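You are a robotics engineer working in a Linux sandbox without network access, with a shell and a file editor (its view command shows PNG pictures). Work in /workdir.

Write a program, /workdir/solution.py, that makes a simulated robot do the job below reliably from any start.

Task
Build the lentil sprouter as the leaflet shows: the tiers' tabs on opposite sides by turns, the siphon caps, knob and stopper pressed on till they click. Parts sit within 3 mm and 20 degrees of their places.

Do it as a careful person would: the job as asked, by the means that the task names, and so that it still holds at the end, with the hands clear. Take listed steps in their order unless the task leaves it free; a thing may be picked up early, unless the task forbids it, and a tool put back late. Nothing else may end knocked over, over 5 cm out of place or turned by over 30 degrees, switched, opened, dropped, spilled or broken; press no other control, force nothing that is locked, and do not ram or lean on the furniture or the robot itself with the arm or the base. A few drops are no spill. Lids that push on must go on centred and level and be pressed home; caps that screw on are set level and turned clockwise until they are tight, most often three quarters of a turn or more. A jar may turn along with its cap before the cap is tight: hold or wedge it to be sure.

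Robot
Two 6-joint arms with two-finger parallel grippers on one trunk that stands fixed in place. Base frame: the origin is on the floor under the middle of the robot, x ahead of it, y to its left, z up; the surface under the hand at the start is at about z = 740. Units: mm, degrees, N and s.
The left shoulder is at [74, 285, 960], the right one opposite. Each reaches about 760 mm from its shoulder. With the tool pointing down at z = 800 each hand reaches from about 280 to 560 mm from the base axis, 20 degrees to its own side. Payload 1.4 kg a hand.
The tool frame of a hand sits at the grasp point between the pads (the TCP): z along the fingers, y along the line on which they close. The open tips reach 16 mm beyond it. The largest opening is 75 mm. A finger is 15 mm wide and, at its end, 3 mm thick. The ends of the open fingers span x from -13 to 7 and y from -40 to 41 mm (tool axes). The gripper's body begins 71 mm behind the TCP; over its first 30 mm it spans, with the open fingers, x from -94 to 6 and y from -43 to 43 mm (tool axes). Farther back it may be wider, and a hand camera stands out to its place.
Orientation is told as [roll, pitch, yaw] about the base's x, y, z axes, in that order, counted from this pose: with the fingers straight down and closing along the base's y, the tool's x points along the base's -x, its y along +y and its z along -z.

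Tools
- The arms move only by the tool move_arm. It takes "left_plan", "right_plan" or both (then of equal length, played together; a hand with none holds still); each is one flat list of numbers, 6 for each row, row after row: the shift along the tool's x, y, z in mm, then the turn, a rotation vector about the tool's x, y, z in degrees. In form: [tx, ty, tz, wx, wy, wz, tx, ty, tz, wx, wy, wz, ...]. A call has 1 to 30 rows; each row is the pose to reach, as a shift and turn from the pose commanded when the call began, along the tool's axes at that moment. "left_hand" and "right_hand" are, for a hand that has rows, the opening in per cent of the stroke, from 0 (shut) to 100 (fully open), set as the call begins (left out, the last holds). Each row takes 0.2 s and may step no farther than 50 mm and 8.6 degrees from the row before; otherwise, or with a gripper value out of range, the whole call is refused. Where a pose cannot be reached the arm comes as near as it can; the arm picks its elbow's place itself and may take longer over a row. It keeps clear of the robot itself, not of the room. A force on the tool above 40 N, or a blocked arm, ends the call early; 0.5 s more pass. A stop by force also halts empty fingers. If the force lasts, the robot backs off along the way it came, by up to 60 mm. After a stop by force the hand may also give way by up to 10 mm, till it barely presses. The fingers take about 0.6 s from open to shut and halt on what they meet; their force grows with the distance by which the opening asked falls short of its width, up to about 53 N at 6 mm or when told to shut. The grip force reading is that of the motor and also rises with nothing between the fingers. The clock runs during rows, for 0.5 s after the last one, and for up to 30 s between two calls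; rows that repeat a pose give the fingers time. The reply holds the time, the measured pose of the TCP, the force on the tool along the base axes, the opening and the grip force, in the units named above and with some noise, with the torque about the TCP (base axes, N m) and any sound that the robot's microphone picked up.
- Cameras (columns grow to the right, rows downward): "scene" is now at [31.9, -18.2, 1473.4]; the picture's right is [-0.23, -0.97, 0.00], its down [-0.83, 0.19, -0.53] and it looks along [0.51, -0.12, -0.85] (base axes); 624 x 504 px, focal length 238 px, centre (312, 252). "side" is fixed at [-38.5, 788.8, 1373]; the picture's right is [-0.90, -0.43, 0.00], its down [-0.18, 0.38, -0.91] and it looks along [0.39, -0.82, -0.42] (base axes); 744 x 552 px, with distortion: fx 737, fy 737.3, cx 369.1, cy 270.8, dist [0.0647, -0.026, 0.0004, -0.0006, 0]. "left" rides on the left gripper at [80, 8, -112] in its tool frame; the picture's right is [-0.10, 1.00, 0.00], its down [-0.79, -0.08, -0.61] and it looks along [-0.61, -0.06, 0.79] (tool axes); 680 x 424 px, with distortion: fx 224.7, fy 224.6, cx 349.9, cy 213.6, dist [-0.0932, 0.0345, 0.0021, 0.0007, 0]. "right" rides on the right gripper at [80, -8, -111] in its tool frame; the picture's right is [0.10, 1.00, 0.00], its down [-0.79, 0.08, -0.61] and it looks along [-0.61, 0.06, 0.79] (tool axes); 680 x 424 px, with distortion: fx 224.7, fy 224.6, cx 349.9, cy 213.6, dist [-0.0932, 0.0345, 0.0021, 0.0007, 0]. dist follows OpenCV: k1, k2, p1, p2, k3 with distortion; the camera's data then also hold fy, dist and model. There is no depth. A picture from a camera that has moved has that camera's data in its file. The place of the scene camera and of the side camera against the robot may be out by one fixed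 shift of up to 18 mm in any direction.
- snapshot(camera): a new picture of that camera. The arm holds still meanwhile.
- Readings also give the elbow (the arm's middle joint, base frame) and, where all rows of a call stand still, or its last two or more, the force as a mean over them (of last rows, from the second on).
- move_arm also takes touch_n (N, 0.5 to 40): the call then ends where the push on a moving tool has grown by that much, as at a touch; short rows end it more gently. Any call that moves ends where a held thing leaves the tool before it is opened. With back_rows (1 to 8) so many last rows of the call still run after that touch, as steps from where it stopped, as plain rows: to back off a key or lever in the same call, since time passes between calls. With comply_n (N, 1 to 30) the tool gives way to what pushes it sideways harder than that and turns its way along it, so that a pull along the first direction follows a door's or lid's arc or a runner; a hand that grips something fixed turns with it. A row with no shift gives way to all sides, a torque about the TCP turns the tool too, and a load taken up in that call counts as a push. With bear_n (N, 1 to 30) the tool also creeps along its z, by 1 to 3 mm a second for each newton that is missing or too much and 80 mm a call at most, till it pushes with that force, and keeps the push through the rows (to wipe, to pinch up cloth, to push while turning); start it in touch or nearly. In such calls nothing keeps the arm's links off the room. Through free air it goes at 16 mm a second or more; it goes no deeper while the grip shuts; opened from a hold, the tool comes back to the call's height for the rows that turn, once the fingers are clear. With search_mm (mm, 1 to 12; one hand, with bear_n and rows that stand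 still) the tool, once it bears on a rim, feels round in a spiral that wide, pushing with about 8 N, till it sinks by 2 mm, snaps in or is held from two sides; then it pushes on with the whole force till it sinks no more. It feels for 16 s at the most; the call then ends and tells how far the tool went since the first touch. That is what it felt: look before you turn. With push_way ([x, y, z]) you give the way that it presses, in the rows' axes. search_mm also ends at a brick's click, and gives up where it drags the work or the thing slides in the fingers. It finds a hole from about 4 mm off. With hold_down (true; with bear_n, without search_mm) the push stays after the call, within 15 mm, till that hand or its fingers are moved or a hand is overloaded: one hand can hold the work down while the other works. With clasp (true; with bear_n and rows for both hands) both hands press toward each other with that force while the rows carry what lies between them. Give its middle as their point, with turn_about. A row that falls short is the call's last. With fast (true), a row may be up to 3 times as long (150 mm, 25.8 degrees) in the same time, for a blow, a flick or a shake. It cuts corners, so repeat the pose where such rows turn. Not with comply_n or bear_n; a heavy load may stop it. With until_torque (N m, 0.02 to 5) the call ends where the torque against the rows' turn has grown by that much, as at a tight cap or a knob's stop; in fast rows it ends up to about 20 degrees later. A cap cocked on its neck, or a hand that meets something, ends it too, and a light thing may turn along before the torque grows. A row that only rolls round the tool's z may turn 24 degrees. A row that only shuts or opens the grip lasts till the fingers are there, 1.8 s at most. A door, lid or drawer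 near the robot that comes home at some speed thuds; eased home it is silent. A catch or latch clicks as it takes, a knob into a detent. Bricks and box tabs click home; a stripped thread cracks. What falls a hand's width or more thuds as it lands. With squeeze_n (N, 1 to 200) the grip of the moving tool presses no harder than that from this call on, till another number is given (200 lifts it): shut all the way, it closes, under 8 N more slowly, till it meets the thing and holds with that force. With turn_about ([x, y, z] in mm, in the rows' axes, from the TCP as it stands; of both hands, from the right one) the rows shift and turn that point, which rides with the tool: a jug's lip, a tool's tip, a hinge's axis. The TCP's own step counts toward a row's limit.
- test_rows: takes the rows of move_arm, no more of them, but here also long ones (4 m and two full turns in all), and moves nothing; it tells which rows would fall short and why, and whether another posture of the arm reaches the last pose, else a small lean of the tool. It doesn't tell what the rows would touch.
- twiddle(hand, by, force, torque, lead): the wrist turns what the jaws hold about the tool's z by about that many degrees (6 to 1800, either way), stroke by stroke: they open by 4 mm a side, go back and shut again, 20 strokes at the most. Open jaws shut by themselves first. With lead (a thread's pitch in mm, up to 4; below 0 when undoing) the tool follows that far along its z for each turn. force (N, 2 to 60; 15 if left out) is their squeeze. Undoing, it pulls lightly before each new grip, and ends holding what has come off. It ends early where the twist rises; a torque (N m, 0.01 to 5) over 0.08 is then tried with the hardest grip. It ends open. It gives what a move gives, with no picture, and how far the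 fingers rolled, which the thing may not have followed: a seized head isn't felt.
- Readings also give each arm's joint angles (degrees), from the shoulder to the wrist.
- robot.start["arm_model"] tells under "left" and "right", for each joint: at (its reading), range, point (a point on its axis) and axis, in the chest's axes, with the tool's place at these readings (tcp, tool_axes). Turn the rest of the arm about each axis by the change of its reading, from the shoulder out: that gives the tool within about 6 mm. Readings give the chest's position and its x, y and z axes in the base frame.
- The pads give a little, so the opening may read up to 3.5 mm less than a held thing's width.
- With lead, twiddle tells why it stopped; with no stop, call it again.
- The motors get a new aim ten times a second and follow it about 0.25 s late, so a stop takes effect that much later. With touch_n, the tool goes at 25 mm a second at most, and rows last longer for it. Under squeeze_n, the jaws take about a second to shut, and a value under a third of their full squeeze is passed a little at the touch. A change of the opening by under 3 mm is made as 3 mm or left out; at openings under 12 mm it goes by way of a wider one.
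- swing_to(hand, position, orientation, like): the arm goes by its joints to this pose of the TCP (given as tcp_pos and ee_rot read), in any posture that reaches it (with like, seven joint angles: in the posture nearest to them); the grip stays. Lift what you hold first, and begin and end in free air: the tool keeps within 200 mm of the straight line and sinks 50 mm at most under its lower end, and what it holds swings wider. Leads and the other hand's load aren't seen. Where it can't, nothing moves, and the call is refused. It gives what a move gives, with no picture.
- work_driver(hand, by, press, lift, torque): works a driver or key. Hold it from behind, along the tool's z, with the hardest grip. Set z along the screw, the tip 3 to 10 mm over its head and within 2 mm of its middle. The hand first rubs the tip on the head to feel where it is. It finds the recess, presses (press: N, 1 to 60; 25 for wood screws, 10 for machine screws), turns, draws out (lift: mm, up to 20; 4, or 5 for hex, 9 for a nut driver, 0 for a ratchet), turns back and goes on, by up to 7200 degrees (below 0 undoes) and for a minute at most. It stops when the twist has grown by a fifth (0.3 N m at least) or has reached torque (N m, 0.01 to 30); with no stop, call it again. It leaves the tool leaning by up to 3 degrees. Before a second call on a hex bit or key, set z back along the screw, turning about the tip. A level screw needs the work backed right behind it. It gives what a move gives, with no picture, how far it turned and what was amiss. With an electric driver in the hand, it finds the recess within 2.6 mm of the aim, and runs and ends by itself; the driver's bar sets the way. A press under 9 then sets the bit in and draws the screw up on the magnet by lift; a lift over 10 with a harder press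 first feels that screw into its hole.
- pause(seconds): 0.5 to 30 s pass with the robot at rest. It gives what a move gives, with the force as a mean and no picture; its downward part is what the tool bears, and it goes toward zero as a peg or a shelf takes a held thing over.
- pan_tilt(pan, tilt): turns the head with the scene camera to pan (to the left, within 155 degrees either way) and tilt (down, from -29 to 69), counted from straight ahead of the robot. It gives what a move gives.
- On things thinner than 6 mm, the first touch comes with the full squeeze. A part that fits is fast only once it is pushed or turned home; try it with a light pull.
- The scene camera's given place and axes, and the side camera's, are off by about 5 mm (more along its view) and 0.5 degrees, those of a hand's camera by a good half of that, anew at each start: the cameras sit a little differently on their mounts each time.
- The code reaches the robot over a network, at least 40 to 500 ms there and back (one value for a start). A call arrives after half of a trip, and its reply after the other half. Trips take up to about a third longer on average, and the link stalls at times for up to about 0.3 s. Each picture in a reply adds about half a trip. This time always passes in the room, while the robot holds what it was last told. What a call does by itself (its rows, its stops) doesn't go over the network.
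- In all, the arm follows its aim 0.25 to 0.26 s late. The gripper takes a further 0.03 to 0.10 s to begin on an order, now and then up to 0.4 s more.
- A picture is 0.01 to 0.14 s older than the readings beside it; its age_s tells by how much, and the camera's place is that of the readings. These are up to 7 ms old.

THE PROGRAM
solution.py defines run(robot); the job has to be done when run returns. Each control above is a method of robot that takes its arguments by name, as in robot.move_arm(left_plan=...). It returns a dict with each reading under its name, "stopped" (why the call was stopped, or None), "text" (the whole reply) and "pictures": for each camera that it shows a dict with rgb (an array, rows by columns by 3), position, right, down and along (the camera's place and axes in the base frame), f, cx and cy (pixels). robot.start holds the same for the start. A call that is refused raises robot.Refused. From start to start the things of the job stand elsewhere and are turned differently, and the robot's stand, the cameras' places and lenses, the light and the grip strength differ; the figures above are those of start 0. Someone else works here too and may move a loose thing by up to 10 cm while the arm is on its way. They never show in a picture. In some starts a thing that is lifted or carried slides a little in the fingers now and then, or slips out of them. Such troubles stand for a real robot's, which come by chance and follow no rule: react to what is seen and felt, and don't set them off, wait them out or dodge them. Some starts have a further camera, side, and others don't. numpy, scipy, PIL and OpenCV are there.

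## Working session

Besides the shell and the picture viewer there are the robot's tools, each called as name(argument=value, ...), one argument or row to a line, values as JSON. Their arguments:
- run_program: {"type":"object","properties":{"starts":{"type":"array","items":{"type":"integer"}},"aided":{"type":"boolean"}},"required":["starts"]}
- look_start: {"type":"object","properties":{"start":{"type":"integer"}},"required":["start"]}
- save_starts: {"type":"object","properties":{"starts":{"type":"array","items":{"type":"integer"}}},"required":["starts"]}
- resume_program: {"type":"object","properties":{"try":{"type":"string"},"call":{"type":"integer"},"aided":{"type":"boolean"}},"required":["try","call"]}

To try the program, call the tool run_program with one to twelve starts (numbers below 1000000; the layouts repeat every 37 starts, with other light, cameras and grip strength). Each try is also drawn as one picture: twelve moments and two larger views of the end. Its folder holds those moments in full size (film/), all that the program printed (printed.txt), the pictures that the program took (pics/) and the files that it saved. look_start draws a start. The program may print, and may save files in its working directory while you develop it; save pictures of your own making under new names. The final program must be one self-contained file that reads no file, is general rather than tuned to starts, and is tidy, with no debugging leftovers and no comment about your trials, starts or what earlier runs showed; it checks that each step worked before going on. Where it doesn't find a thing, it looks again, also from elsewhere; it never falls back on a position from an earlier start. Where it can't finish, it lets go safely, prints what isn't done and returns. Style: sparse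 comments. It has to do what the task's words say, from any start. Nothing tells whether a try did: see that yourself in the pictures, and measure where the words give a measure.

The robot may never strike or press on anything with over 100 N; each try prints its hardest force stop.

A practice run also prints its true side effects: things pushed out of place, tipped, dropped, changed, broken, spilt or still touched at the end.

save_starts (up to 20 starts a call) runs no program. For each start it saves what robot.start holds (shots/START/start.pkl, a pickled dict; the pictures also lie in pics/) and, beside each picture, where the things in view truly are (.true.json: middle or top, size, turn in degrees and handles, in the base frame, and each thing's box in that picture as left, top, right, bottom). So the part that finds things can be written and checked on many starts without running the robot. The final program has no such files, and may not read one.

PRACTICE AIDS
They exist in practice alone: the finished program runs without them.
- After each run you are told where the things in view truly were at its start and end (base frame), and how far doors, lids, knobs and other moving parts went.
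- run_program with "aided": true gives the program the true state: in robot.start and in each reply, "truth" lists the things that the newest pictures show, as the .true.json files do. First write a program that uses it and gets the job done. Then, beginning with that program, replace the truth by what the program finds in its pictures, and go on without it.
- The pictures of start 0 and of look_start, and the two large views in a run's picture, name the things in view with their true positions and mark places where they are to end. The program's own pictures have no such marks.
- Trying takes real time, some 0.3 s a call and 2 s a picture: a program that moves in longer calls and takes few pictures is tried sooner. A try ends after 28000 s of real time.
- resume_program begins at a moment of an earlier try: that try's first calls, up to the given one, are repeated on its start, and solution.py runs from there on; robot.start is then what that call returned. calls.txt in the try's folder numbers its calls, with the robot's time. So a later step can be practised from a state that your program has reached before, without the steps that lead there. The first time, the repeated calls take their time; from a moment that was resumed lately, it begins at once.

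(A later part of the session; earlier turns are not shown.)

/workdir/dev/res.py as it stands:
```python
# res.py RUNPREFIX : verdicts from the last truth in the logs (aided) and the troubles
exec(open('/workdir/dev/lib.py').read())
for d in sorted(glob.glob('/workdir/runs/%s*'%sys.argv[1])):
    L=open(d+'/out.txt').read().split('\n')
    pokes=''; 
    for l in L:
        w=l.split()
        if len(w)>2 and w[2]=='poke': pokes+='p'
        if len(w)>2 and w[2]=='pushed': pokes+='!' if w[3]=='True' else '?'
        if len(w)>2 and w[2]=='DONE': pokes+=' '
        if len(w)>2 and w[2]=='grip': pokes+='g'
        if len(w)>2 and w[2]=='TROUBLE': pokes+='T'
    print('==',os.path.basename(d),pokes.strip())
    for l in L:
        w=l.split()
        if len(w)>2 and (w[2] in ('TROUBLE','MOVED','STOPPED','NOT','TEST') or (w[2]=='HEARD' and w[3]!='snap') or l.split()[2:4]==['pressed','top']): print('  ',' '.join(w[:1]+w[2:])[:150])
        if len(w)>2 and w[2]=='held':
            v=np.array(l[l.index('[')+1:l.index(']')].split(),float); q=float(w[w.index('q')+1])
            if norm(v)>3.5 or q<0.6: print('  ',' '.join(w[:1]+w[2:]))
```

run_program(
  starts=[4,6,7,8,9,11],
  aided=true,
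)

```text
start 4: the program ran to its end; ended at 15 s after 8 calls; force stops 0; side effects: none; picture: runs/026_start4/film.png
truly, at the start (base frame, mm): sprouter catch bowl middle [614.0, -224.0, 765.0], turned -89.0 degrees; green sprouting tier middle [646.0, -396.0, 761.0], turned -9.0 degrees; yellow sprouting tier middle [459.0, 23.0, 761.0], turned 89.0 degrees; orange sprouting tier middle [647.0, -47.0, 761.0], turned 22.0 degrees; sprouter lid middle [470.0, -406.0, 752.0], turned -57.0 degrees; siphon cap middle [521.0, -154.0, 751.0], turned -52.0 degrees; siphon cap middle [451.0, -275.0, 751.0], turned -95.0 degrees; siphon cap middle [545.0, -318.0, 749.0], turned 149.0 degrees; wooden lid knob middle [393.0, -347.0, 754.0], turned -128.0 degrees; filler stopper middle [421.0, -235.0, 752.0], turned -110.0 degrees; vent cap middle [413.0, 153.0, 748.0], turned -89.0 degrees; stuffer crosshead middle [508.0, 214.0, 751.0], turned -85.0 degrees; wing nut middle [416.0, 293.0, 750.0], turned -59.0 degrees; hand wheel middle [604.0, 151.0, 752.0], turned -89.0 degrees
truly, at the end (base frame, mm): sprouter catch bowl middle [614.0, -224.0, 765.0], turned -89.0 degrees; green sprouting tier middle [646.0, -396.0, 761.0], turned -9.0 degrees; yellow sprouting tier middle [459.0, 23.0, 761.0], turned 89.0 degrees; orange sprouting tier middle [647.0, -47.0, 761.0], turned 22.0 degrees; sprouter lid middle [470.0, -406.0, 752.0], turned -57.0 degrees; siphon cap middle [521.0, -154.0, 751.0], turned -52.0 degrees; siphon cap middle [451.0, -275.0, 751.0], turned -95.0 degrees; siphon cap middle [545.0, -318.0, 749.0], turned 149.0 degrees; wooden lid knob middle [393.0, -347.0, 754.0], turned -128.0 degrees; filler stopper middle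 [421.0, -235.0, 752.0], turned -110.0 degrees; wing nut middle [415.0, 378.0, 750.0], turned -119.0 degrees; stuffing nozzle middle [445.0, 478.0, 751.0], turned -89.0 degrees; wing nut middle [416.0, 293.0, 750.0], turned -59.0 degrees; leaflet middle [863.0, -221.0, 873.0], turned -89.0 degrees
                          ~~~~~~~~~~~~^^^^^^^^^^^^^^^^^^
  File "solution.py", line 1749, in persist
    step()
    ~~~~^^
  File "solution.py", line 1543, in take_stock
    views = self.survey(self.main)
  File "solution.py", line 1251, in survey
    views.append(self.look(arm))
                 ~~~~~~~~~^^^^^
  File "solution.py", line 1051, in look
    self.measure(view)
    ~~~~~~~~~~~~^^^^^^
  File "solution.py", line 1061, in measure
    fit, start = shown > 0.4 and self.sight(view, part) or (None, None)
                                 ~~~~~~~~~~^^^^^^^^^^^^
  File "solution.py", line 1028, in sight
    for score, place in best_places([view], part, part.spot, 70 if rough else 130, 'table' * part.on_table, 4):
                                                                                   ~~~~~~~~^~~~~~~~~~~~~~~
TypeError: can't multiply sequence by non-int of type 'numpy.bool'

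calls 8 time 14.1 cpu 1

start 6: the program ran to its end; ended at 14 s after 8 calls; force stops 0; side effects: none; picture: runs/026_start6/film.png
truly, at the start (base frame, mm): sprouter catch bowl middle [579.0, -189.0, 765.0], turned -89.0 degrees; green sprouting tier middle [611.0, -360.0, 761.0], turned -9.0 degrees; yellow sprouting tier middle [430.0, 4.0, 761.0], turned 59.0 degrees; orange sprouting tier middle [606.0, -17.0, 761.0], turned 11.0 degrees; sprouter lid middle [425.0, -395.0, 752.0], turned -48.0 degrees; siphon cap middle [451.0, -260.0, 749.0], turned -44.0 degrees; siphon cap middle [500.0, -112.0, 751.0], turned -78.0 degrees; siphon cap middle [510.0, -303.0, 749.0], turned 45.0 degrees; wooden lid knob middle [353.0, -241.0, 754.0], turned 76.0 degrees; filler stopper middle [378.0, -126.0, 752.0], turned -161.0 degrees; vent cap middle [378.0, 188.0, 748.0], turned -89.0 degrees; stuffer crosshead middle [472.0, 250.0, 751.0], turned -85.0 degrees; hand wheel middle [568.0, 186.0, 752.0], turned -89.0 degrees; wing nut middle [381.0, 328.0, 750.0], turned -59.0 degrees
truly, at the end (base frame, mm): sprouter catch bowl middle [579.0, -189.0, 765.0], turned -89.0 degrees; green sprouting tier middle [611.0, -360.0, 761.0], turned -9.0 degrees; yellow sprouting tier middle [430.0, 4.0, 761.0], turned 59.0 degrees; orange sprouting tier middle [606.0, -17.0, 761.0], turned 11.0 degrees; sprouter lid middle [425.0, -395.0, 752.0], turned -48.0 degrees; siphon cap middle [451.0, -260.0, 749.0], turned -44.0 degrees; siphon cap middle [500.0, -112.0, 751.0], turned -78.0 degrees; siphon cap middle [510.0, -303.0, 749.0], turned 45.0 degrees; wooden lid knob middle [353.0, -241.0, 754.0], turned 76.0 degrees; filler stopper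 middle [378.0, -126.0, 752.0], turned -161.0 degrees; wing nut middle [380.0, 413.0, 750.0], turned -119.0 degrees; wing nut middle [381.0, 328.0, 750.0], turned -59.0 degrees; stuffing nozzle middle [410.0, 514.0, 751.0], turned -89.0 degrees; vent cap middle [378.0, 188.0, 748.0], turned -89.0 degrees
                          ~~~~~~~~~~~~^^^^^^^^^^^^^^^^^^
  File "solution.py", line 1749, in persist
    step()
    ~~~~^^
  File "solution.py", line 1543, in take_stock
    views = self.survey(self.main)
  File "solution.py", line 1251, in survey
    views.append(self.look(arm))
                 ~~~~~~~~~^^^^^
  File "solution.py", line 1051, in look
    self.measure(view)
    ~~~~~~~~~~~~^^^^^^
  File "solution.py", line 1061, in measure
    fit, start = shown > 0.4 and self.sight(view, part) or (None, None)
                                 ~~~~~~~~~~^^^^^^^^^^^^
  File "solution.py", line 1028, in sight
    for score, place in best_places([view], part, part.spot, 70 if rough else 130, 'table' * part.on_table, 4):
                                                                                   ~~~~~~~~^~~~~~~~~~~~~~~
TypeError: can't multiply sequence by non-int of type 'numpy.bool'

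calls 8 time 12.7 cpu 2

start 7: the program ran to its end; ended at 12 s after 8 calls; force stops 0; side effects: none; picture: runs/026_start7/film.png
truly, at the start (base frame, mm): sprouter catch bowl middle [543.0, 176.0, 765.0], turned -44.0 degrees; green sprouting tier middle [686.0, 61.0, 761.0], turned 10.0 degrees; yellow sprouting tier middle [294.0, 239.0, 761.0], turned 101.0 degrees; orange sprouting tier middle [440.0, 317.0, 761.0], turned 56.0 degrees; sprouter lid middle [592.0, -120.0, 752.0], turned -26.0 degrees; siphon cap middle [394.0, 118.0, 749.0], turned -26.0 degrees; siphon cap middle [446.0, 77.0, 751.0], turned -37.0 degrees; siphon cap middle [565.0, 62.0, 749.0], turned 52.0 degrees; wooden lid knob middle [363.0, 66.0, 754.0], turned -16.0 degrees; filler stopper middle [488.0, 29.0, 752.0], turned -84.0 degrees; hand wheel middle [270.0, 433.0, 752.0], turned -44.0 degrees; stuffer crosshead middle [157.0, 410.0, 751.0], turned -40.0 degrees; stuffer piston middle [234.0, 532.0, 822.0], turned -104.0 degrees
truly, at the end (base frame, mm): sprouter catch bowl middle [543.0, 176.0, 765.0], turned -44.0 degrees; green sprouting tier middle [686.0, 61.0, 761.0], turned 10.0 degrees; yellow sprouting tier middle [294.0, 239.0, 761.0], turned 101.0 degrees; orange sprouting tier middle [440.0, 317.0, 761.0], turned 56.0 degrees; sprouter lid middle [592.0, -120.0, 752.0], turned -26.0 degrees; siphon cap middle [394.0, 118.0, 749.0], turned -26.0 degrees; siphon cap middle [446.0, 77.0, 751.0], turned -37.0 degrees; siphon cap middle [565.0, 62.0, 749.0], turned 52.0 degrees; wooden lid knob middle [363.0, 66.0, 754.0], turned -16.0 degrees; filler stopper middle [488.0, 29.0, 752.0], turned -84.0 degrees; leaflet middle [716.0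, 354.0, 873.0], turned -44.0 degrees
                          ~~~~~~~~~~~~^^^^^^^^^^^^^^^^^^
  File "solution.py", line 1749, in persist
    step()
    ~~~~^^
  File "solution.py", line 1543, in take_stock
    views = self.survey(self.main)
  File "solution.py", line 1251, in survey
    views.append(self.look(arm))
                 ~~~~~~~~~^^^^^
  File "solution.py", line 1051, in look
    self.measure(view)
    ~~~~~~~~~~~~^^^^^^
  File "solution.py", line 1061, in measure
    fit, start = shown > 0.4 and self.sight(view, part) or (None, None)
                                 ~~~~~~~~~~^^^^^^^^^^^^
  File "solution.py", line 1028, in sight
    for score, place in best_places([view], part, part.spot, 70 if rough else 130, 'table' * part.on_table, 4):
                                                                                   ~~~~~~~~^~~~~~~~~~~~~~~
TypeError: can't multiply sequence by non-int of type 'numpy.bool'

calls 8 time 11.5 cpu 2

start 8: the program ran to its end; ended at 11 s after 8 calls; force stops 0; side effects: none; picture: runs/026_start8/film.png
truly, at the start (base frame, mm): sprouter catch bowl middle [570.0, -209.0, 765.0], turned -118.0 degrees; green sprouting tier middle [546.0, -402.0, 761.0], turned -20.0 degrees; yellow sprouting tier middle [373.0, -39.0, 761.0], turned -136.0 degrees; orange sprouting tier middle [593.0, -6.0, 761.0], turned 48.0 degrees; sprouter lid middle [345.0, -451.0, 752.0], turned -25.0 degrees; siphon cap middle [404.0, -144.0, 749.0], turned -137.0 degrees; siphon cap middle [350.0, -221.0, 749.0], turned -144.0 degrees; siphon cap middle [443.0, -187.0, 749.0], turned 112.0 degrees; wooden lid knob middle [332.0, -139.0, 754.0], turned 114.0 degrees; filler stopper middle [341.0, -286.0, 752.0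], turned 150.0 degrees; vent cap middle [343.0, 153.0, 748.0], turned -89.0 degrees; stuffer crosshead middle [437.0, 214.0, 751.0], turned -85.0 degrees; hand wheel middle [533.0, 151.0, 752.0], turned -89.0 degrees; wing nut middle [346.0, 293.0, 750.0], turned -59.0 degrees; stuffer piston middle [576.0, 246.0, 822.0], turned -149.0 degrees; wing nut middle [345.0, 378.0, 750.0], turned -119.0 degrees
truly, at the end (base frame, mm): sprouter catch bowl middle [570.0, -209.0, 765.0], turned -118.0 degrees; green sprouting tier middle [546.0, -402.0, 761.0], turned -20.0 degrees; yellow sprouting tier middle [373.0, -39.0, 761.0], turned -136.0 degrees; orange sprouting tier middle [593.0, -6.0, 761.0], turned 48.0 degrees; sprouter lid middle [345.0, -451.0, 752.0], turned -25.0 degrees; siphon cap middle [404.0, -144.0, 749.0], turned -137.0 degrees; siphon cap middle [350.0, -221.0, 749.0], turned -144.0 degrees; siphon cap middle [443.0, -187.0, 749.0], turned 112.0 degrees; wooden lid knob middle [332.0, -139.0, 754.0], turned 114.0 degrees; filler stopper middle [341.0, -286.0, 752.0], turned 150.0 degrees; wing nut middle [345.0, 378.0, 750.0], turned -119.0 degrees; stuffing nozzle middle [374.0, 478.0, 751.0], turned -89.0 degrees; wing nut middle [346.0, 293.0, 750.0], turned -59.0 degrees; leaflet middle [792.0, -221.0, 873.0], turned -89.0 degrees; piston seal middle [436.0, 604.0, 745.0], turned -89.0 degrees; vent cap middle [343.0, 153.0, 748.0], turned -89.0 degrees
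                          ~~~~~~~~~~~~^^^^^^^^^^^^^^^^^^
  File "solution.py", line 1749, in persist
    step()
    ~~~~^^
  File "solution.py", line 1543, in take_stock
    views = self.survey(self.main)
  File "solution.py", line 1251, in survey
    views.append(self.look(arm))
                 ~~~~~~~~~^^^^^
  File "solution.py", line 1051, in look
    self.measure(view)
    ~~~~~~~~~~~~^^^^^^
  File "solution.py", line 1061, in measure
    fit, start = shown > 0.4 and self.sight(view, part) or (None, None)
                                 ~~~~~~~~~~^^^^^^^^^^^^
  File "solution.py", line 1028, in sight
    for score, place in best_places([view], part, part.spot, 70 if rough else 130, 'table' * part.on_table, 4):
                                                                                   ~~~~~~~~^~~~~~~~~~~~~~~
TypeError: can't multiply sequence by non-int of type 'numpy.bool'

calls 8 time 11.3 cpu 1

start 9: the program ran to its end; ended at 12 s after 8 calls; force stops 0; side effects: none; picture: runs/026_start9/film.png
truly, at the start (base frame, mm): sprouter catch bowl middle [579.0, -260.0, 765.0], turned -89.0 degrees; green sprouting tier middle [611.0, -431.0, 761.0], turned -9.0 degrees; yellow sprouting tier middle [454.0, -25.0, 761.0], turned 27.0 degrees; orange sprouting tier middle [606.0, -75.0, 761.0], turned 30.0 degrees; sprouter lid middle [387.0, -407.0, 752.0], turned -29.0 degrees; siphon cap middle [457.0, -195.0, 749.0], turned -152.0 degrees; siphon cap middle [422.0, -294.0, 751.0], turned -72.0 degrees; siphon cap middle [490.0, -375.0, 749.0], turned -140.0 degrees; wooden lid knob middle [393.0, -220.0, 754.0], turned 179.0 degrees; filler stopper middle [378.0, -163.0, 752.0], turned 91.0 degrees; vent cap middle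 [378.0, 117.0, 748.0], turned -89.0 degrees; stuffer crosshead middle [472.0, 179.0, 751.0], turned -85.0 degrees; wing nut middle [381.0, 258.0, 750.0], turned -59.0 degrees; hand wheel middle [568.0, 115.0, 752.0], turned -89.0 degrees; wing nut middle [380.0, 343.0, 750.0], turned -119.0 degrees
truly, at the end (base frame, mm): sprouter catch bowl middle [579.0, -260.0, 765.0], turned -89.0 degrees; green sprouting tier middle [611.0, -431.0, 761.0], turned -9.0 degrees; yellow sprouting tier middle [454.0, -25.0, 761.0], turned 27.0 degrees; orange sprouting tier middle [606.0, -75.0, 761.0], turned 30.0 degrees; sprouter lid middle [387.0, -407.0, 752.0], turned -29.0 degrees; siphon cap middle [457.0, -195.0, 749.0], turned -152.0 degrees; siphon cap middle [422.0, -294.0, 751.0], turned -72.0 degrees; siphon cap middle [490.0, -375.0, 749.0], turned -140.0 degrees; wooden lid knob middle [393.0, -220.0, 754.0], turned 179.0 degrees; filler stopper middle [378.0, -163.0, 752.0], turned 91.0 degrees; wing nut middle [380.0, 343.0, 750.0], turned -119.0 degrees; stuffing nozzle middle [410.0, 443.0, 751.0], turned -89.0 degrees; wing nut middle [381.0, 258.0, 750.0], turned -59.0 degrees; piston seal middle [472.0, 569.0, 745.0], turned -89.0 degrees
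                          ~~~~~~~~~~~~^^^^^^^^^^^^^^^^^^
  File "solution.py", line 1749, in persist
    step()
    ~~~~^^
  File "solution.py", line 1543, in take_stock
    views = self.survey(self.main)
  File "solution.py", line 1251, in survey
    views.append(self.look(arm))
                 ~~~~~~~~~^^^^^
  File "solution.py", line 1051, in look
    self.measure(view)
    ~~~~~~~~~~~~^^^^^^
  File "solution.py", line 1061, in measure
    fit, start = shown > 0.4 and self.sight(view, part) or (None, None)
                                 ~~~~~~~~~~^^^^^^^^^^^^
  File "solution.py", line 1028, in sight
    for score, place in best_places([view], part, part.spot, 70 if rough else 130, 'table' * part.on_table, 4):
                                                                                   ~~~~~~~~^~~~~~~~~~~~~~~
TypeError: can't multiply sequence by non-int of type 'numpy.bool'

calls 8 time 11.8 cpu 1

start 11: the program ran to its end; ended at 10 s after 8 calls; force stops 0; side effects: none; picture: runs/026_start11/film.png
truly, at the start (base frame, mm): sprouter catch bowl middle [508.0, -118.0, 765.0], turned -89.0 degrees; green sprouting tier middle [540.0, -290.0, 761.0], turned -9.0 degrees; yellow sprouting tier middle [366.0, 108.0, 761.0], turned 86.0 degrees; orange sprouting tier middle [535.0, 54.0, 761.0], turned 11.0 degrees; sprouter lid middle [317.0, -355.0, 752.0], turned -113.0 degrees; siphon cap middle [363.0, -161.0, 751.0], turned -107.0 degrees; siphon cap middle [427.0, -164.0, 751.0], turned -117.0 degrees; siphon cap middle [283.0, -239.0, 749.0], turned 76.0 degrees; wooden lid knob middle [323.0, -28.0, 754.0], turned -125.0 degrees; filler stopper middle [346.0, -232.0, 752.0], turned -160.0 degrees; vent cap middle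 [307.0, 259.0, 748.0], turned -89.0 degrees; stuffer crosshead middle [402.0, 320.0, 751.0], turned -85.0 degrees; hand wheel middle [497.0, 257.0, 752.0], turned -89.0 degrees; wing nut middle [310.0, 399.0, 750.0], turned -59.0 degrees; stuffer piston middle [541.0, 352.0, 822.0], turned -149.0 degrees
truly, at the end (base frame, mm): sprouter catch bowl middle [508.0, -118.0, 765.0], turned -89.0 degrees; green sprouting tier middle [540.0, -290.0, 761.0], turned -9.0 degrees; yellow sprouting tier middle [366.0, 108.0, 761.0], turned 86.0 degrees; orange sprouting tier middle [535.0, 54.0, 761.0], turned 11.0 degrees; sprouter lid middle [317.0, -355.0, 752.0], turned -113.0 degrees; siphon cap middle [363.0, -161.0, 751.0], turned -107.0 degrees; siphon cap middle [427.0, -164.0, 751.0], turned -117.0 degrees; siphon cap middle [283.0, -239.0, 749.0], turned 76.0 degrees; wooden lid knob middle [323.0, -28.0, 754.0], turned -125.0 degrees; filler stopper middle [346.0, -232.0, 752.0], turned -160.0 degrees; wing nut middle [309.0, 484.0, 750.0], turned -119.0 degrees; wing nut middle [310.0, 399.0, 750.0], turned -59.0 degrees; stuffing nozzle middle [339.0, 584.0, 751.0], turned -89.0 degrees; vent cap middle [307.0, 259.0, 748.0], turned -89.0 degrees; stuffer crosshead middle [402.0, 320.0, 751.0], turned -85.0 degrees; leaflet middle [757.0, -115.0, 873.0], turned -89.0 degrees
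                          ~~~~~~~~~~~~^^^^^^^^^^^^^^^^^^
  File "solution.py", line 1749, in persist
    step()
    ~~~~^^
  File "solution.py", line 1543, in take_stock
    views = self.survey(self.main)
  File "solution.py", line 1251, in survey
    views.append(self.look(arm))
                 ~~~~~~~~~^^^^^
  File "solution.py", line 1051, in look
    self.measure(view)
    ~~~~~~~~~~~~^^^^^^
  File "solution.py", line 1061, in measure
    fit, start = shown > 0.4 and self.sight(view, part) or (None, None)
                                 ~~~~~~~~~~^^^^^^^^^^^^
  File "solution.py", line 1028, in sight
    for score, place in best_places([view], part, part.spot, 70 if rough else 130, 'table' * part.on_table, 4):
                                                                                   ~~~~~~~~^~~~~~~~~~~~~~~
TypeError: can't multiply sequence by non-int of type 'numpy.bool'

calls 8 time 10.3 cpu 1
```

```bash
cd /workdir/dev; python res.py 026
```

```text
== 026_start11 
== 026_start4 
== 026_start6 
== 026_start7 
== 026_start8 
== 026_start9 
```

```bash
cd /workdir; ls; wc -l src/*; grep -n "on_table" src/*.py; cat dev/mk.py; cat dev/x7.py
```

```text
dev
pics
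runs
shots
solution.py
src
start0
  144 src/a_geometry.py
  224 src/b_vision.py
  285 src/c_arm.py
  147 src/d_parts.py
   67 src/e_room.py
  400 src/f_eyes.py
  258 src/g_hands.py
  253 src/h_build.py
 1778 total
src/d_parts.py:65:    def on_table(self):
src/d_parts.py:69:        return carry(self.pose, self.kind.body if self.on_table else self.kind.nested_body)
src/d_parts.py:101:    shape = part.kind.body if part.on_table or not part.mark else part.kind.nested_body
src/e_room.py:39:    def on_table(self, points, margin):
src/e_room.py:52:                self.heights[near & self.on_table(self.cells, 0)] = 0
src/f_eyes.py:161:        for score, place in best_places([view], part, part.spot, 70 if rough else 130, 'table' * part.on_table, 4):
src/f_eyes.py:172:            other.put(shift(*by[:2]) @ other.pose, (30, 30, 0.2 if other.on_table else 0.5))
src/f_eyes.py:276:                if taken or score < 0.5 or not self.room.on_table(foot, -15):
src/g_hands.py:194:        spots = spots[(reach > 220) & (reach < 560) & self.room.on_table(spots, part.kind.radius + 30)]
src/h_build.py:152:            if part.upright and not part.on_table and norm((part.mark.point - origin(base.pose @ shift(x)))[:2]) < 4.5:
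src/h_build.py:203:        self.press_on(min(loose, key=lambda cap: (bool(cap.mark), cap.on_table, bool(cap.mark) and not cap.upright)))
# mk.py main.py | final : builds ../solution.py
import glob,sys,re
src=''.join(open(f).read() for f in sorted(glob.glob('/workdir/src/[a-y]_*.py')))
if sys.argv[1]=='final':
    src=''.join(l for l in src.splitlines(True) if not l.rstrip().endswith('# dev'))+'\n\ndef run(robot):\n    Builder(robot).build()\n'
else:
    src+=open('/workdir/dev/hooks.py').read()+open(sys.argv[1]).read()
compile(src,'solution.py','exec')
open('/workdir/solution.py','w').write(src)
def main(robot):
    Builder(robot).build()
def run(robot): dev_run(robot, main)
```

```bash
cd /workdir; cat src/a_geometry.py src/b_vision.py
```

```text
"""Builds the lentil sprouter: bowl, three tiers with their siphon caps, lid, knob and stopper.

Poses are 4x4 matrices in the base frame (mm, degrees). The arms read their own pose some degrees
wrong, so every picture from a hand also refines a model of that error.
"""
from functools import partial

import cv2
import numpy as np
from scipy import ndimage
from scipy.spatial.transform import Rotation

TABLE = 740.0
X, Y, Z = 0, 1, 2


class Failed(Exception):
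    pass


# ---------------------------------------------------------------- geometry

def shift(x=0.0, y=0.0, z=0.0):
    offset = np.stack(np.broadcast_arrays(x, y, z), -1)
    pose = np.zeros(offset.shape[:-1] + (4, 4)) + np.eye(4)
    pose[..., :3, 3] = offset
    return pose


def turn(axis, degrees):
    angle = np.radians(degrees)
    i, j = (axis + 1) % 3, (axis + 2) % 3
    pose = np.zeros(np.shape(angle) + (4, 4)) + np.eye(4)
    pose[..., i, i] = pose[..., j, j] = np.cos(angle)
    pose[..., j, i] = np.sin(angle)
    pose[..., i, j] = -np.sin(angle)
    return pose


def from_twist(twist):
    twist = np.asarray(twist, float)
    pose = shift(*np.moveaxis(twist[..., :3], -1, 0))
    rotation = Rotation.from_rotvec(twist[..., 3:].reshape(-1, 3), degrees=True)
    pose[..., :3, :3] = rotation.as_matrix().reshape(twist.shape[:-1] + (3, 3))
    return pose


def to_twist(pose):
    rotation = Rotation.from_matrix(pose[..., :3, :3].reshape(-1, 3, 3)).as_rotvec(degrees=True)
    return np.concatenate([pose[..., :3, 3], rotation.reshape(pose.shape[:-2] + (3,))], -1)


def inverse(pose):
    back = np.zeros_like(pose) + np.eye(4)
    back[..., :3, :3] = pose[..., :3, :3].swapaxes(-1, -2)
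    back[..., :3, 3:] = -back[..., :3, :3] @ pose[..., :3, 3:]
    return back


def carry(pose, points):
    return np.asarray(points, float) @ pose[..., :3, :3].swapaxes(-1, -2) + pose[..., None, :3, 3]


def lifted(pose, height):
    return shift(z=height) @ pose


def origin(pose):
    return pose[..., :3, 3]


def norm(vectors):
    return np.linalg.norm(vectors, axis=-1)


def wrap(degrees):
    return (degrees + 180) % 360 - 180


def bearing(vectors):
    return np.degrees(np.arctan2(vectors[..., 1], vectors[..., 0]))


def heading(degrees):
    return turn(Z, degrees)[..., :3, 0]


def ramp(values, low, high):
    return np.clip((values - low) / (high - low), 0, 1)


def grid(*axes):
    return [a.ravel() for a in np.meshgrid(*[np.asarray(a, float) for a in axes], indexing='ij')]


def circle(radius, z, count=72, x=0.0):
    return heading(np.arange(count) * 360 / count) * radius + [x, 0, z]


def tool_pose(point, yaw, lean):
    """Fingers down at point, closing square to yaw, and pointing along yaw by lean degrees."""
    return shift(*np.moveaxis(np.asarray(point, float), -1, 0)) @ turn(Z, yaw) @ turn(Y, 180 - lean)


# ---------------------------------------------------------------- kinematics

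SHOULDER, UPPER_ARM, FOREARM, WRIST, HAND = 20.0, 264.0, (-60.0, 245.0), 74.0, (43.6, 0.0, 166.5)
JOINT_LOW = np.array([-148, -88, 2, -88, 2, -118])
JOINT_HIGH = np.array([173, 118, 175, 88, 178, 118])
ELBOW_STRAIGHT = np.degrees(np.arctan2(-FOREARM[0], FOREARM[1]))


def links(q):
    """Frames of the elbow, the forearm's end, the wrist and the tool, from the arm's own base."""
    q = np.moveaxis(q, -1, 0)
    elbow = turn(Z, q[0]) @ shift(SHOULDER) @ turn(Y, q[1]) @ shift(z=UPPER_ARM) @ turn(Y, q[2])
    end = elbow @ shift(FOREARM[0], 0, FOREARM[1]) @ turn(Y, q[3])
    wrist = end @ shift(z=WRIST) @ turn(X, q[4] - 90)
    return elbow, end, wrist, wrist @ turn(Z, q[5]) @ shift(*HAND)


def solve_joints(tool):
    """The joint angles, elbow up, for a tool pose given from the arm's base; NaN beyond reach."""
    wrist = origin(tool @ inverse(shift(*HAND)))
    q0 = bearing(wrist)
    local = turn(Z, -q0) @ tool
    pitch = np.degrees(np.arctan2(local[..., 0, 2], local[..., 2, 2])) % 360
    roll = -np.degrees(np.arcsin(np.clip(local[..., 1, 2], -1, 1)))
    q5 = bearing((turn(X, -roll) @ turn(Y, -pitch) @ local)[..., :3, 0])
    out = norm(wrist[..., :2]) - SHOULDER - WRIST * np.sin(np.radians(pitch))
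    up = wrist[..., 2] - WRIST * np.cos(np.radians(pitch))
    forearm = np.hypot(*FOREARM)
    cosine = (out ** 2 + up ** 2 - UPPER_ARM ** 2 - forearm ** 2) / (2 * UPPER_ARM * forearm)
    bend = np.arccos(np.where(np.abs(cosine) <= 1, cosine, np.nan))
    q1 = np.degrees(np.arctan2(out, up) - np.arctan2(forearm * np.sin(bend), UPPER_ARM + forearm * cosine))
    q2 = np.degrees(bend) + ELBOW_STRAIGHT
    return np.stack([q0, q1, q2, pitch - q1 - q2, roll + 90, q5], -1)


def joint_room(q):
    """Degrees left to the nearest joint limit or to a nearly straight elbow."""
    room = np.minimum(q - JOINT_LOW, JOINT_HIGH - q).min(-1)
    room = np.minimum(room, np.minimum(q[..., 2] - ELBOW_STRAIGHT - 12, 75 - np.abs(q[..., 4] - 90)))
    return np.nan_to_num(room, nan=-90.0)


# ---------------------------------------------------------------- pictures

def likeness(rgb, colour):
    """How well white-balanced pixels match a named colour, from 0 to 1."""
    red, green, blue = np.moveaxis(rgb, -1, 0)
    light = rgb.max(-1)
    a, b = red - (green + blue) / 2, 0.866 * (green - blue)
    hue, purity = np.degrees(np.arctan2(b, a)), np.hypot(a, b) / (light + 0.05)
    cool = (green - red) / (light + 0.05)
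    if colour == 'white':
        return ramp(cool, 0.12, 0.04) * ramp(purity, 0.4, 0.3) * ramp(light, 0.25, 0.4)
    if colour == 'table':
        return ramp(cool, 0.04, 0.09) * ramp(purity, 0.42, 0.32) * ramp(np.abs(wrap(hue - 130)), 65, 50)
    if colour == 'black':
        return ramp(light, 0.7, 0.45) * ramp(cool, 0.12, 0.06)
    middle, half, pure = {'red': (0, 12.5, 0.3), 'orange': (23, 15, 0.3), 'wood': (35, 20, 0.2),
                          'yellow': (51, 17, 0.28), 'green': (117, 35, 0.35), 'blue': (-140, 42, 0.2)}[colour]
    return ramp(np.abs(wrap(hue - middle)), half + 4, half - 4) * ramp(purity, pure - 0.08, pure + 0.08)


def table_tint(rgb):
    """The gains that balance a camera's colours, taken from the pale green table."""
    smooth = cv2.GaussianBlur(rgb.astype(np.float32), (0, 0), 1.2) + 4
    chroma = np.log(smooth / smooth[..., 1:2])
    red, blue = chroma[..., 0], chroma[..., 2]
    table = (red < -0.03) & (red > -0.35) & (blue > -0.45) & (blue < 0) & (smooth[..., 1] > 50)
    if table.sum() < 500:
        return np.ones(3)
    return np.exp(-np.median(chroma[table], 0) - [0.19, 0, 0.12])


class View:
    def __init__(self, picture, tint):
        self.focal = np.array([picture['f'], picture.get('fy', picture['f'])])
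        self.centre = np.array([picture['cx'], picture['cy']])
        self.lens = np.array(picture.get('dist', np.zeros(5)), float)
        self.pose = shift(*picture['position'])
        u, _, vt = np.linalg.svd(np.column_stack([picture['right'], picture['down'], picture['along']]))
        self.pose[:3, :3] = u @ vt
        rgb = np.asarray(picture['rgb'], np.float32) * tint.astype(np.float32)
        smooth = cv2.GaussianBlur(rgb, (0, 0), 0.9)
        table = likeness(smooth / 100, 'table') > 0.5
        level = float(np.median(smooth[table][:, 1])) if table.sum() > 500 else 100.0
        self.rgb, self.smooth = rgb / level, smooth / level
        self.hidden = np.zeros(rgb.shape[:2], np.float32)

    def distort(self, flat):
        k1, k2, p1, p2, k3 = self.lens
        x, y = flat[..., 0], flat[..., 1]
        r2 = x * x + y * y
        gain = 1 + r2 * (k1 + r2 * (k2 + r2 * k3))
        return np.stack([x * gain + 2 * p1 * x * y + p2 * (r2 + 2 * x * x),
                         y * gain + p1 * (r2 + 2 * y * y) + 2 * p2 * x * y], -1)

    def flat(self, points):
        local = (points - origin(self.pose)) @ self.pose[:3, :3]
        return local[..., :2] / np.maximum(local[..., 2:], 0.2 * norm(local)[..., None] + 1e-6)

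    def pixels(self, points):
        return np.clip(self.distort(self.flat(points)) * self.focal + self.centre, -3000, 3000)

    def on_plane(self, pixels, height):
        flat = seen = (np.asarray(pixels, float) - self.centre) / self.focal
        for _ in range(15):
            flat = flat + 0.8 * (seen - self.distort(flat))
        rays = np.concatenate([flat, np.ones_like(flat[..., :1])], -1) @ self.pose[:3, :3].T
        return origin(self.pose) + rays * (height - self.pose[2, 3]) / np.minimum(rays[..., 2:], -1e-3)

    @staticmethod
    def sample(image, pixels, outside=0.0):
        spots = pixels.reshape(-1, 2)
        coordinates = [spots[:, 1], spots[:, 0]]
        planes = [ndimage.map_coordinates(plane, coordinates, order=1, cval=outside)
                  for plane in np.moveaxis(np.atleast_3d(image), -1, 0)]
        return np.stack(planes, -1).reshape(pixels.shape[:-1] + image.shape[2:])

    def shows(self, pixels):
        return self.sample(self.hidden, pixels, 1.0) < 0.01

    def match(self, colour, pixels):
        return likeness(self.sample(self.smooth, pixels), colour)

    def outline(self, points, count):
        """Evenly spread points on the outline of a convex body, and its outward normals in the picture."""
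        flat = self.flat(points)
        corners = cv2.convexHull(flat.astype(np.float32), returnPoints=False).ravel()
        corners = np.append(corners, corners[0])
        length = np.append(0, np.cumsum(norm(np.diff(flat[corners], axis=0))))
        places = np.arange(count) * length[-1] / count

        def along(offset):
            return np.stack([np.interp((places + offset) % length[-1], length, c) for c in points[corners].T], -1)

        step = length[-1] / 400
        tangent = self.pixels(along(step)) - self.pixels(along(-step))
        return along(0), tangent[:, ::-1] * [1, -1] / (norm(tangent)[:, None] + 1e-9)

    def hide(self, points, margin):
        hull = cv2.convexHull(self.flat(points).astype(np.float32))[:, 0]
        fine = np.linspace(hull, np.roll(hull, -1, 0), 6, axis=1).reshape(-1, 2)
        polygon = np.round(np.clip(self.distort(fine) * self.focal + self.centre, -3000, 3000)).astype(np.int32)
        cv2.fillPoly(self.hidden, [polygon], 1.0)
        cv2.polylines(self.hidden, [polygon], True, 1.0, 2 * margin + 1)

    def edges(self, pixels, normals, colour, reach, fringe):
        """How far along each normal the colour ends, to a fraction of a pixel, and whether it does.

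        A glossy wall mirrors the room near its outline, so its colour may fade up to fringe pixels early.
        """
        span = 5 + fringe
        steps = np.arange(-2 * reach - 2 * fringe - span - 1, 2 * reach + span + 1.1) / 2
        line = pixels[:, None] + steps[:, None] * normals[:, None]
        across = (normals[:, ::-1] * [1, -1])[:, None]
        profile = sum(self.sample(self.rgb, line + side * across) for side in (-1, 0, 1)) / 3
        total = np.cumsum(np.pad(likeness(profile, colour), ((0, 0), (1, 0))), 1)
        at = np.arange(span + 1, len(steps) - span - 1)
        drop = (total[:, at] - total[:, at - span] - total[:, at + span + 1] + total[:, at + 1]) / span
        best = np.argmax(drop - 0.15 * np.abs(steps[at]) / (reach + fringe), 1)
        rows, offset = np.arange(len(pixels)), steps[at[best]]
        if fringe:
            beyond = np.minimum(at[best, None] + np.arange(-2, 2 * fringe + 3), len(steps) - 3)
            sharp = norm(profile[rows[:, None], beyond + 2] - profile[rows[:, None], beyond - 2])
            offset = steps[beyond[rows, np.argmax(np.minimum(sharp, 0.4) - 0.008 * np.arange(sharp.shape[1]), 1)]]
        for _ in range(2):
            middle = np.clip(np.round((offset - steps[0]) * 2).astype(int), 5, len(steps) - 6)
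            window = profile[rows[:, None], middle[:, None] + np.arange(-5, 6)]
            inner, outer = window[:, :2].mean(1), window[:, -2:].mean(1)
            contrast = axis = inner - outer
            if colour != 'black':
                shade = outer / (norm(outer)[:, None] + 1e-9)
                axis = contrast - 0.9 * (contrast * shade).sum(1, keepdims=True) * shade
            share = ((window - outer[:, None]) * axis[:, None]).sum(-1)
            share = np.clip(share / np.maximum((contrast * axis).sum(1, keepdims=True), 1e-4), -0.1, 1.1)
            offset = steps[middle] + 0.5 * (share[:, 2:-2].sum(1) - 3.5)
        return offset, drop[rows, best] > (0.3 if fringe else 0.45)


class Fit:
    """Shifts bodies until their outline lies on the edge of their colour in a view.

    The spread tells how far they may be out along x, y and z and, with two more numbers, tilted about x and y.
    """

    def __init__(self, view, bodies, colour, spread, reaches=(6, 4, 2.5, 2.5), count=120, usable=None):
        free = len(spread)
        prior = np.diag(np.asarray(spread, float) ** -2.0)
        pivot = shift(*np.vstack(bodies).mean(0))

        def motion(change):
            return pivot @ from_twist(np.append(change, np.zeros(6 - free))) @ inverse(pivot)

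        change = np.zeros(free)
        for reach in reaches:
            self.motion = motion(change)
            outlines = [view.outline(carry(self.motion, body), count) for body in bodies]
            points, normals = (np.vstack(column) for column in zip(*outlines))
            pixels, points = view.pixels(points), carry(inverse(self.motion), points)
            shown = view.shows(pixels) & (usable(points) if usable else True)
            fringe = 0 if colour == 'black' else int(np.clip(0.06 * np.ptp(pixels, axis=0).max() - 5, 0, 8))
            offset, found = view.edges(pixels, normals, colour, reach, fringe)
            slope = np.stack([((view.pixels(carry(motion(change + 0.01 * axis), points)) - pixels) * normals).sum(1)
                              for axis in np.eye(free)], 1) / 0.01
            step = np.zeros(free)
            for scale in (reach, reach / 3, reach / 5):
                weight = (found & shown) / (1 + ((offset - slope @ step) / scale) ** 2)
                step = np.linalg.solve(slope.T * weight @ slope + prior, slope.T * weight @ offset - prior @ change)
            change = change + step
        self.motion, self.shift, self.tilt = motion(change), change[:3], change[3:]
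        miss = offset - slope @ step
        self.shown = shown.mean()
        self.quality = (found & shown & (np.abs(miss) < 1)).sum() / max(shown.sum(), 10)
        self.misfit = np.where(found, np.minimum(miss ** 2 / 2, 1), 1)[shown].mean() if shown.any() else 1.0
        # Blur and shading move whole stretches of an edge together, which limits what many points can tell.
        nx, ny = normals.T
        warps = np.stack([np.ones_like(nx), nx, ny, nx * nx - ny * ny, 2 * nx * ny], 1)
        root = np.sqrt(weight)[:, None]
        trust = root * np.linalg.inv(0.5 ** 2 * np.eye(len(nx)) + 0.2 ** 2 * (root * warps) @ (root * warps).T) * root.T
        self.covariance = np.linalg.inv(slope.T @ trust @ slope + np.eye(free) / 100 ** 2)
        self.free_shift = self.shift + (self.covariance @ slope.T @ trust @ miss)[:3]
        self.debug = pixels, normals, miss, found & shown  # dev


class SpotFit:
    """Like Fit, for a flat pattern of small dark spots, which may also have turned by a few degrees."""

    def __init__(self, view, pose, spots, spread):
        light = cv2.GaussianBlur(view.rgb.mean(-1), (0, 0), 0.6)
        dark = 1 - light / (cv2.morphologyEx(light, cv2.MORPH_CLOSE, np.ones((11, 11))) + 1e-3)
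        prior = np.diag(np.concatenate([spread, (0.3, 0.3, 5)[len(spread) - 3:]]) ** -2.0)
        pivot = shift(*origin(pose))

        def motion(change):
            return pivot @ from_twist(change) @ inverse(pivot)

        def pixels(change):
            return view.pixels(carry(motion(change) @ pose, spots))

        span = np.arange(-8, 8.1, 1.0)
        trials = np.column_stack(grid(span, span, [0], [0], [0], np.arange(-9, 9.1, 1.5)))
        at = pixels(trials)
        blurred = np.minimum(cv2.GaussianBlur(dark, (0, 0), 1.2), 0.3)
        change = trials[np.argmax((view.sample(blurred, at) * view.shows(at)).sum(1))]
        size = 1.0 + 1.6 * view.focal[0] / norm(origin(pose - view.pose))
        window = np.column_stack(grid(*[np.linspace(-1.6, 1.6, 11)] * 2)) * size
        for scale in (2.0, 1.0, 0.5, 0.5):
            at = pixels(change)
            values = view.sample(dark, at[:, None] + window)
            mass = np.maximum(values - 0.3 * values.max(1, keepdims=True), 0) * (norm(window) <= 1.6 * size) + 1e-9
            offset = mass @ window / mass.sum(1, keepdims=True)
            shown = view.shows(at[:, None] + window).all(1)
            found = shown & (values.max(1) > 0.12)
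            weight = np.repeat(found / (1 + (norm(offset) / scale) ** 2), 2) / 0.25 ** 2
            slope = (pixels(change + 0.01 * np.eye(6)) - at).reshape(6, -1).T / 0.01
            step = np.linalg.solve(slope.T * weight @ slope + prior, slope.T * weight @ offset.ravel() - prior @ change)
            change = change + step
        self.motion, self.shift, self.tilt = motion(change), change[:3], change[3:5]
        self.shown = shown.mean()
        self.quality = (found & (norm(offset) < 0.6)).sum() / max(shown.sum(), 7)
        prior[:3, :3] = np.eye(3) / 100 ** 2
        self.covariance = np.linalg.inv(slope.T * weight @ slope + prior)[:3, :3]
        self.free_shift = self.shift + self.covariance @ (self.shift / np.square(spread[:3]))
        self.debug = at, offset, found  # dev
```

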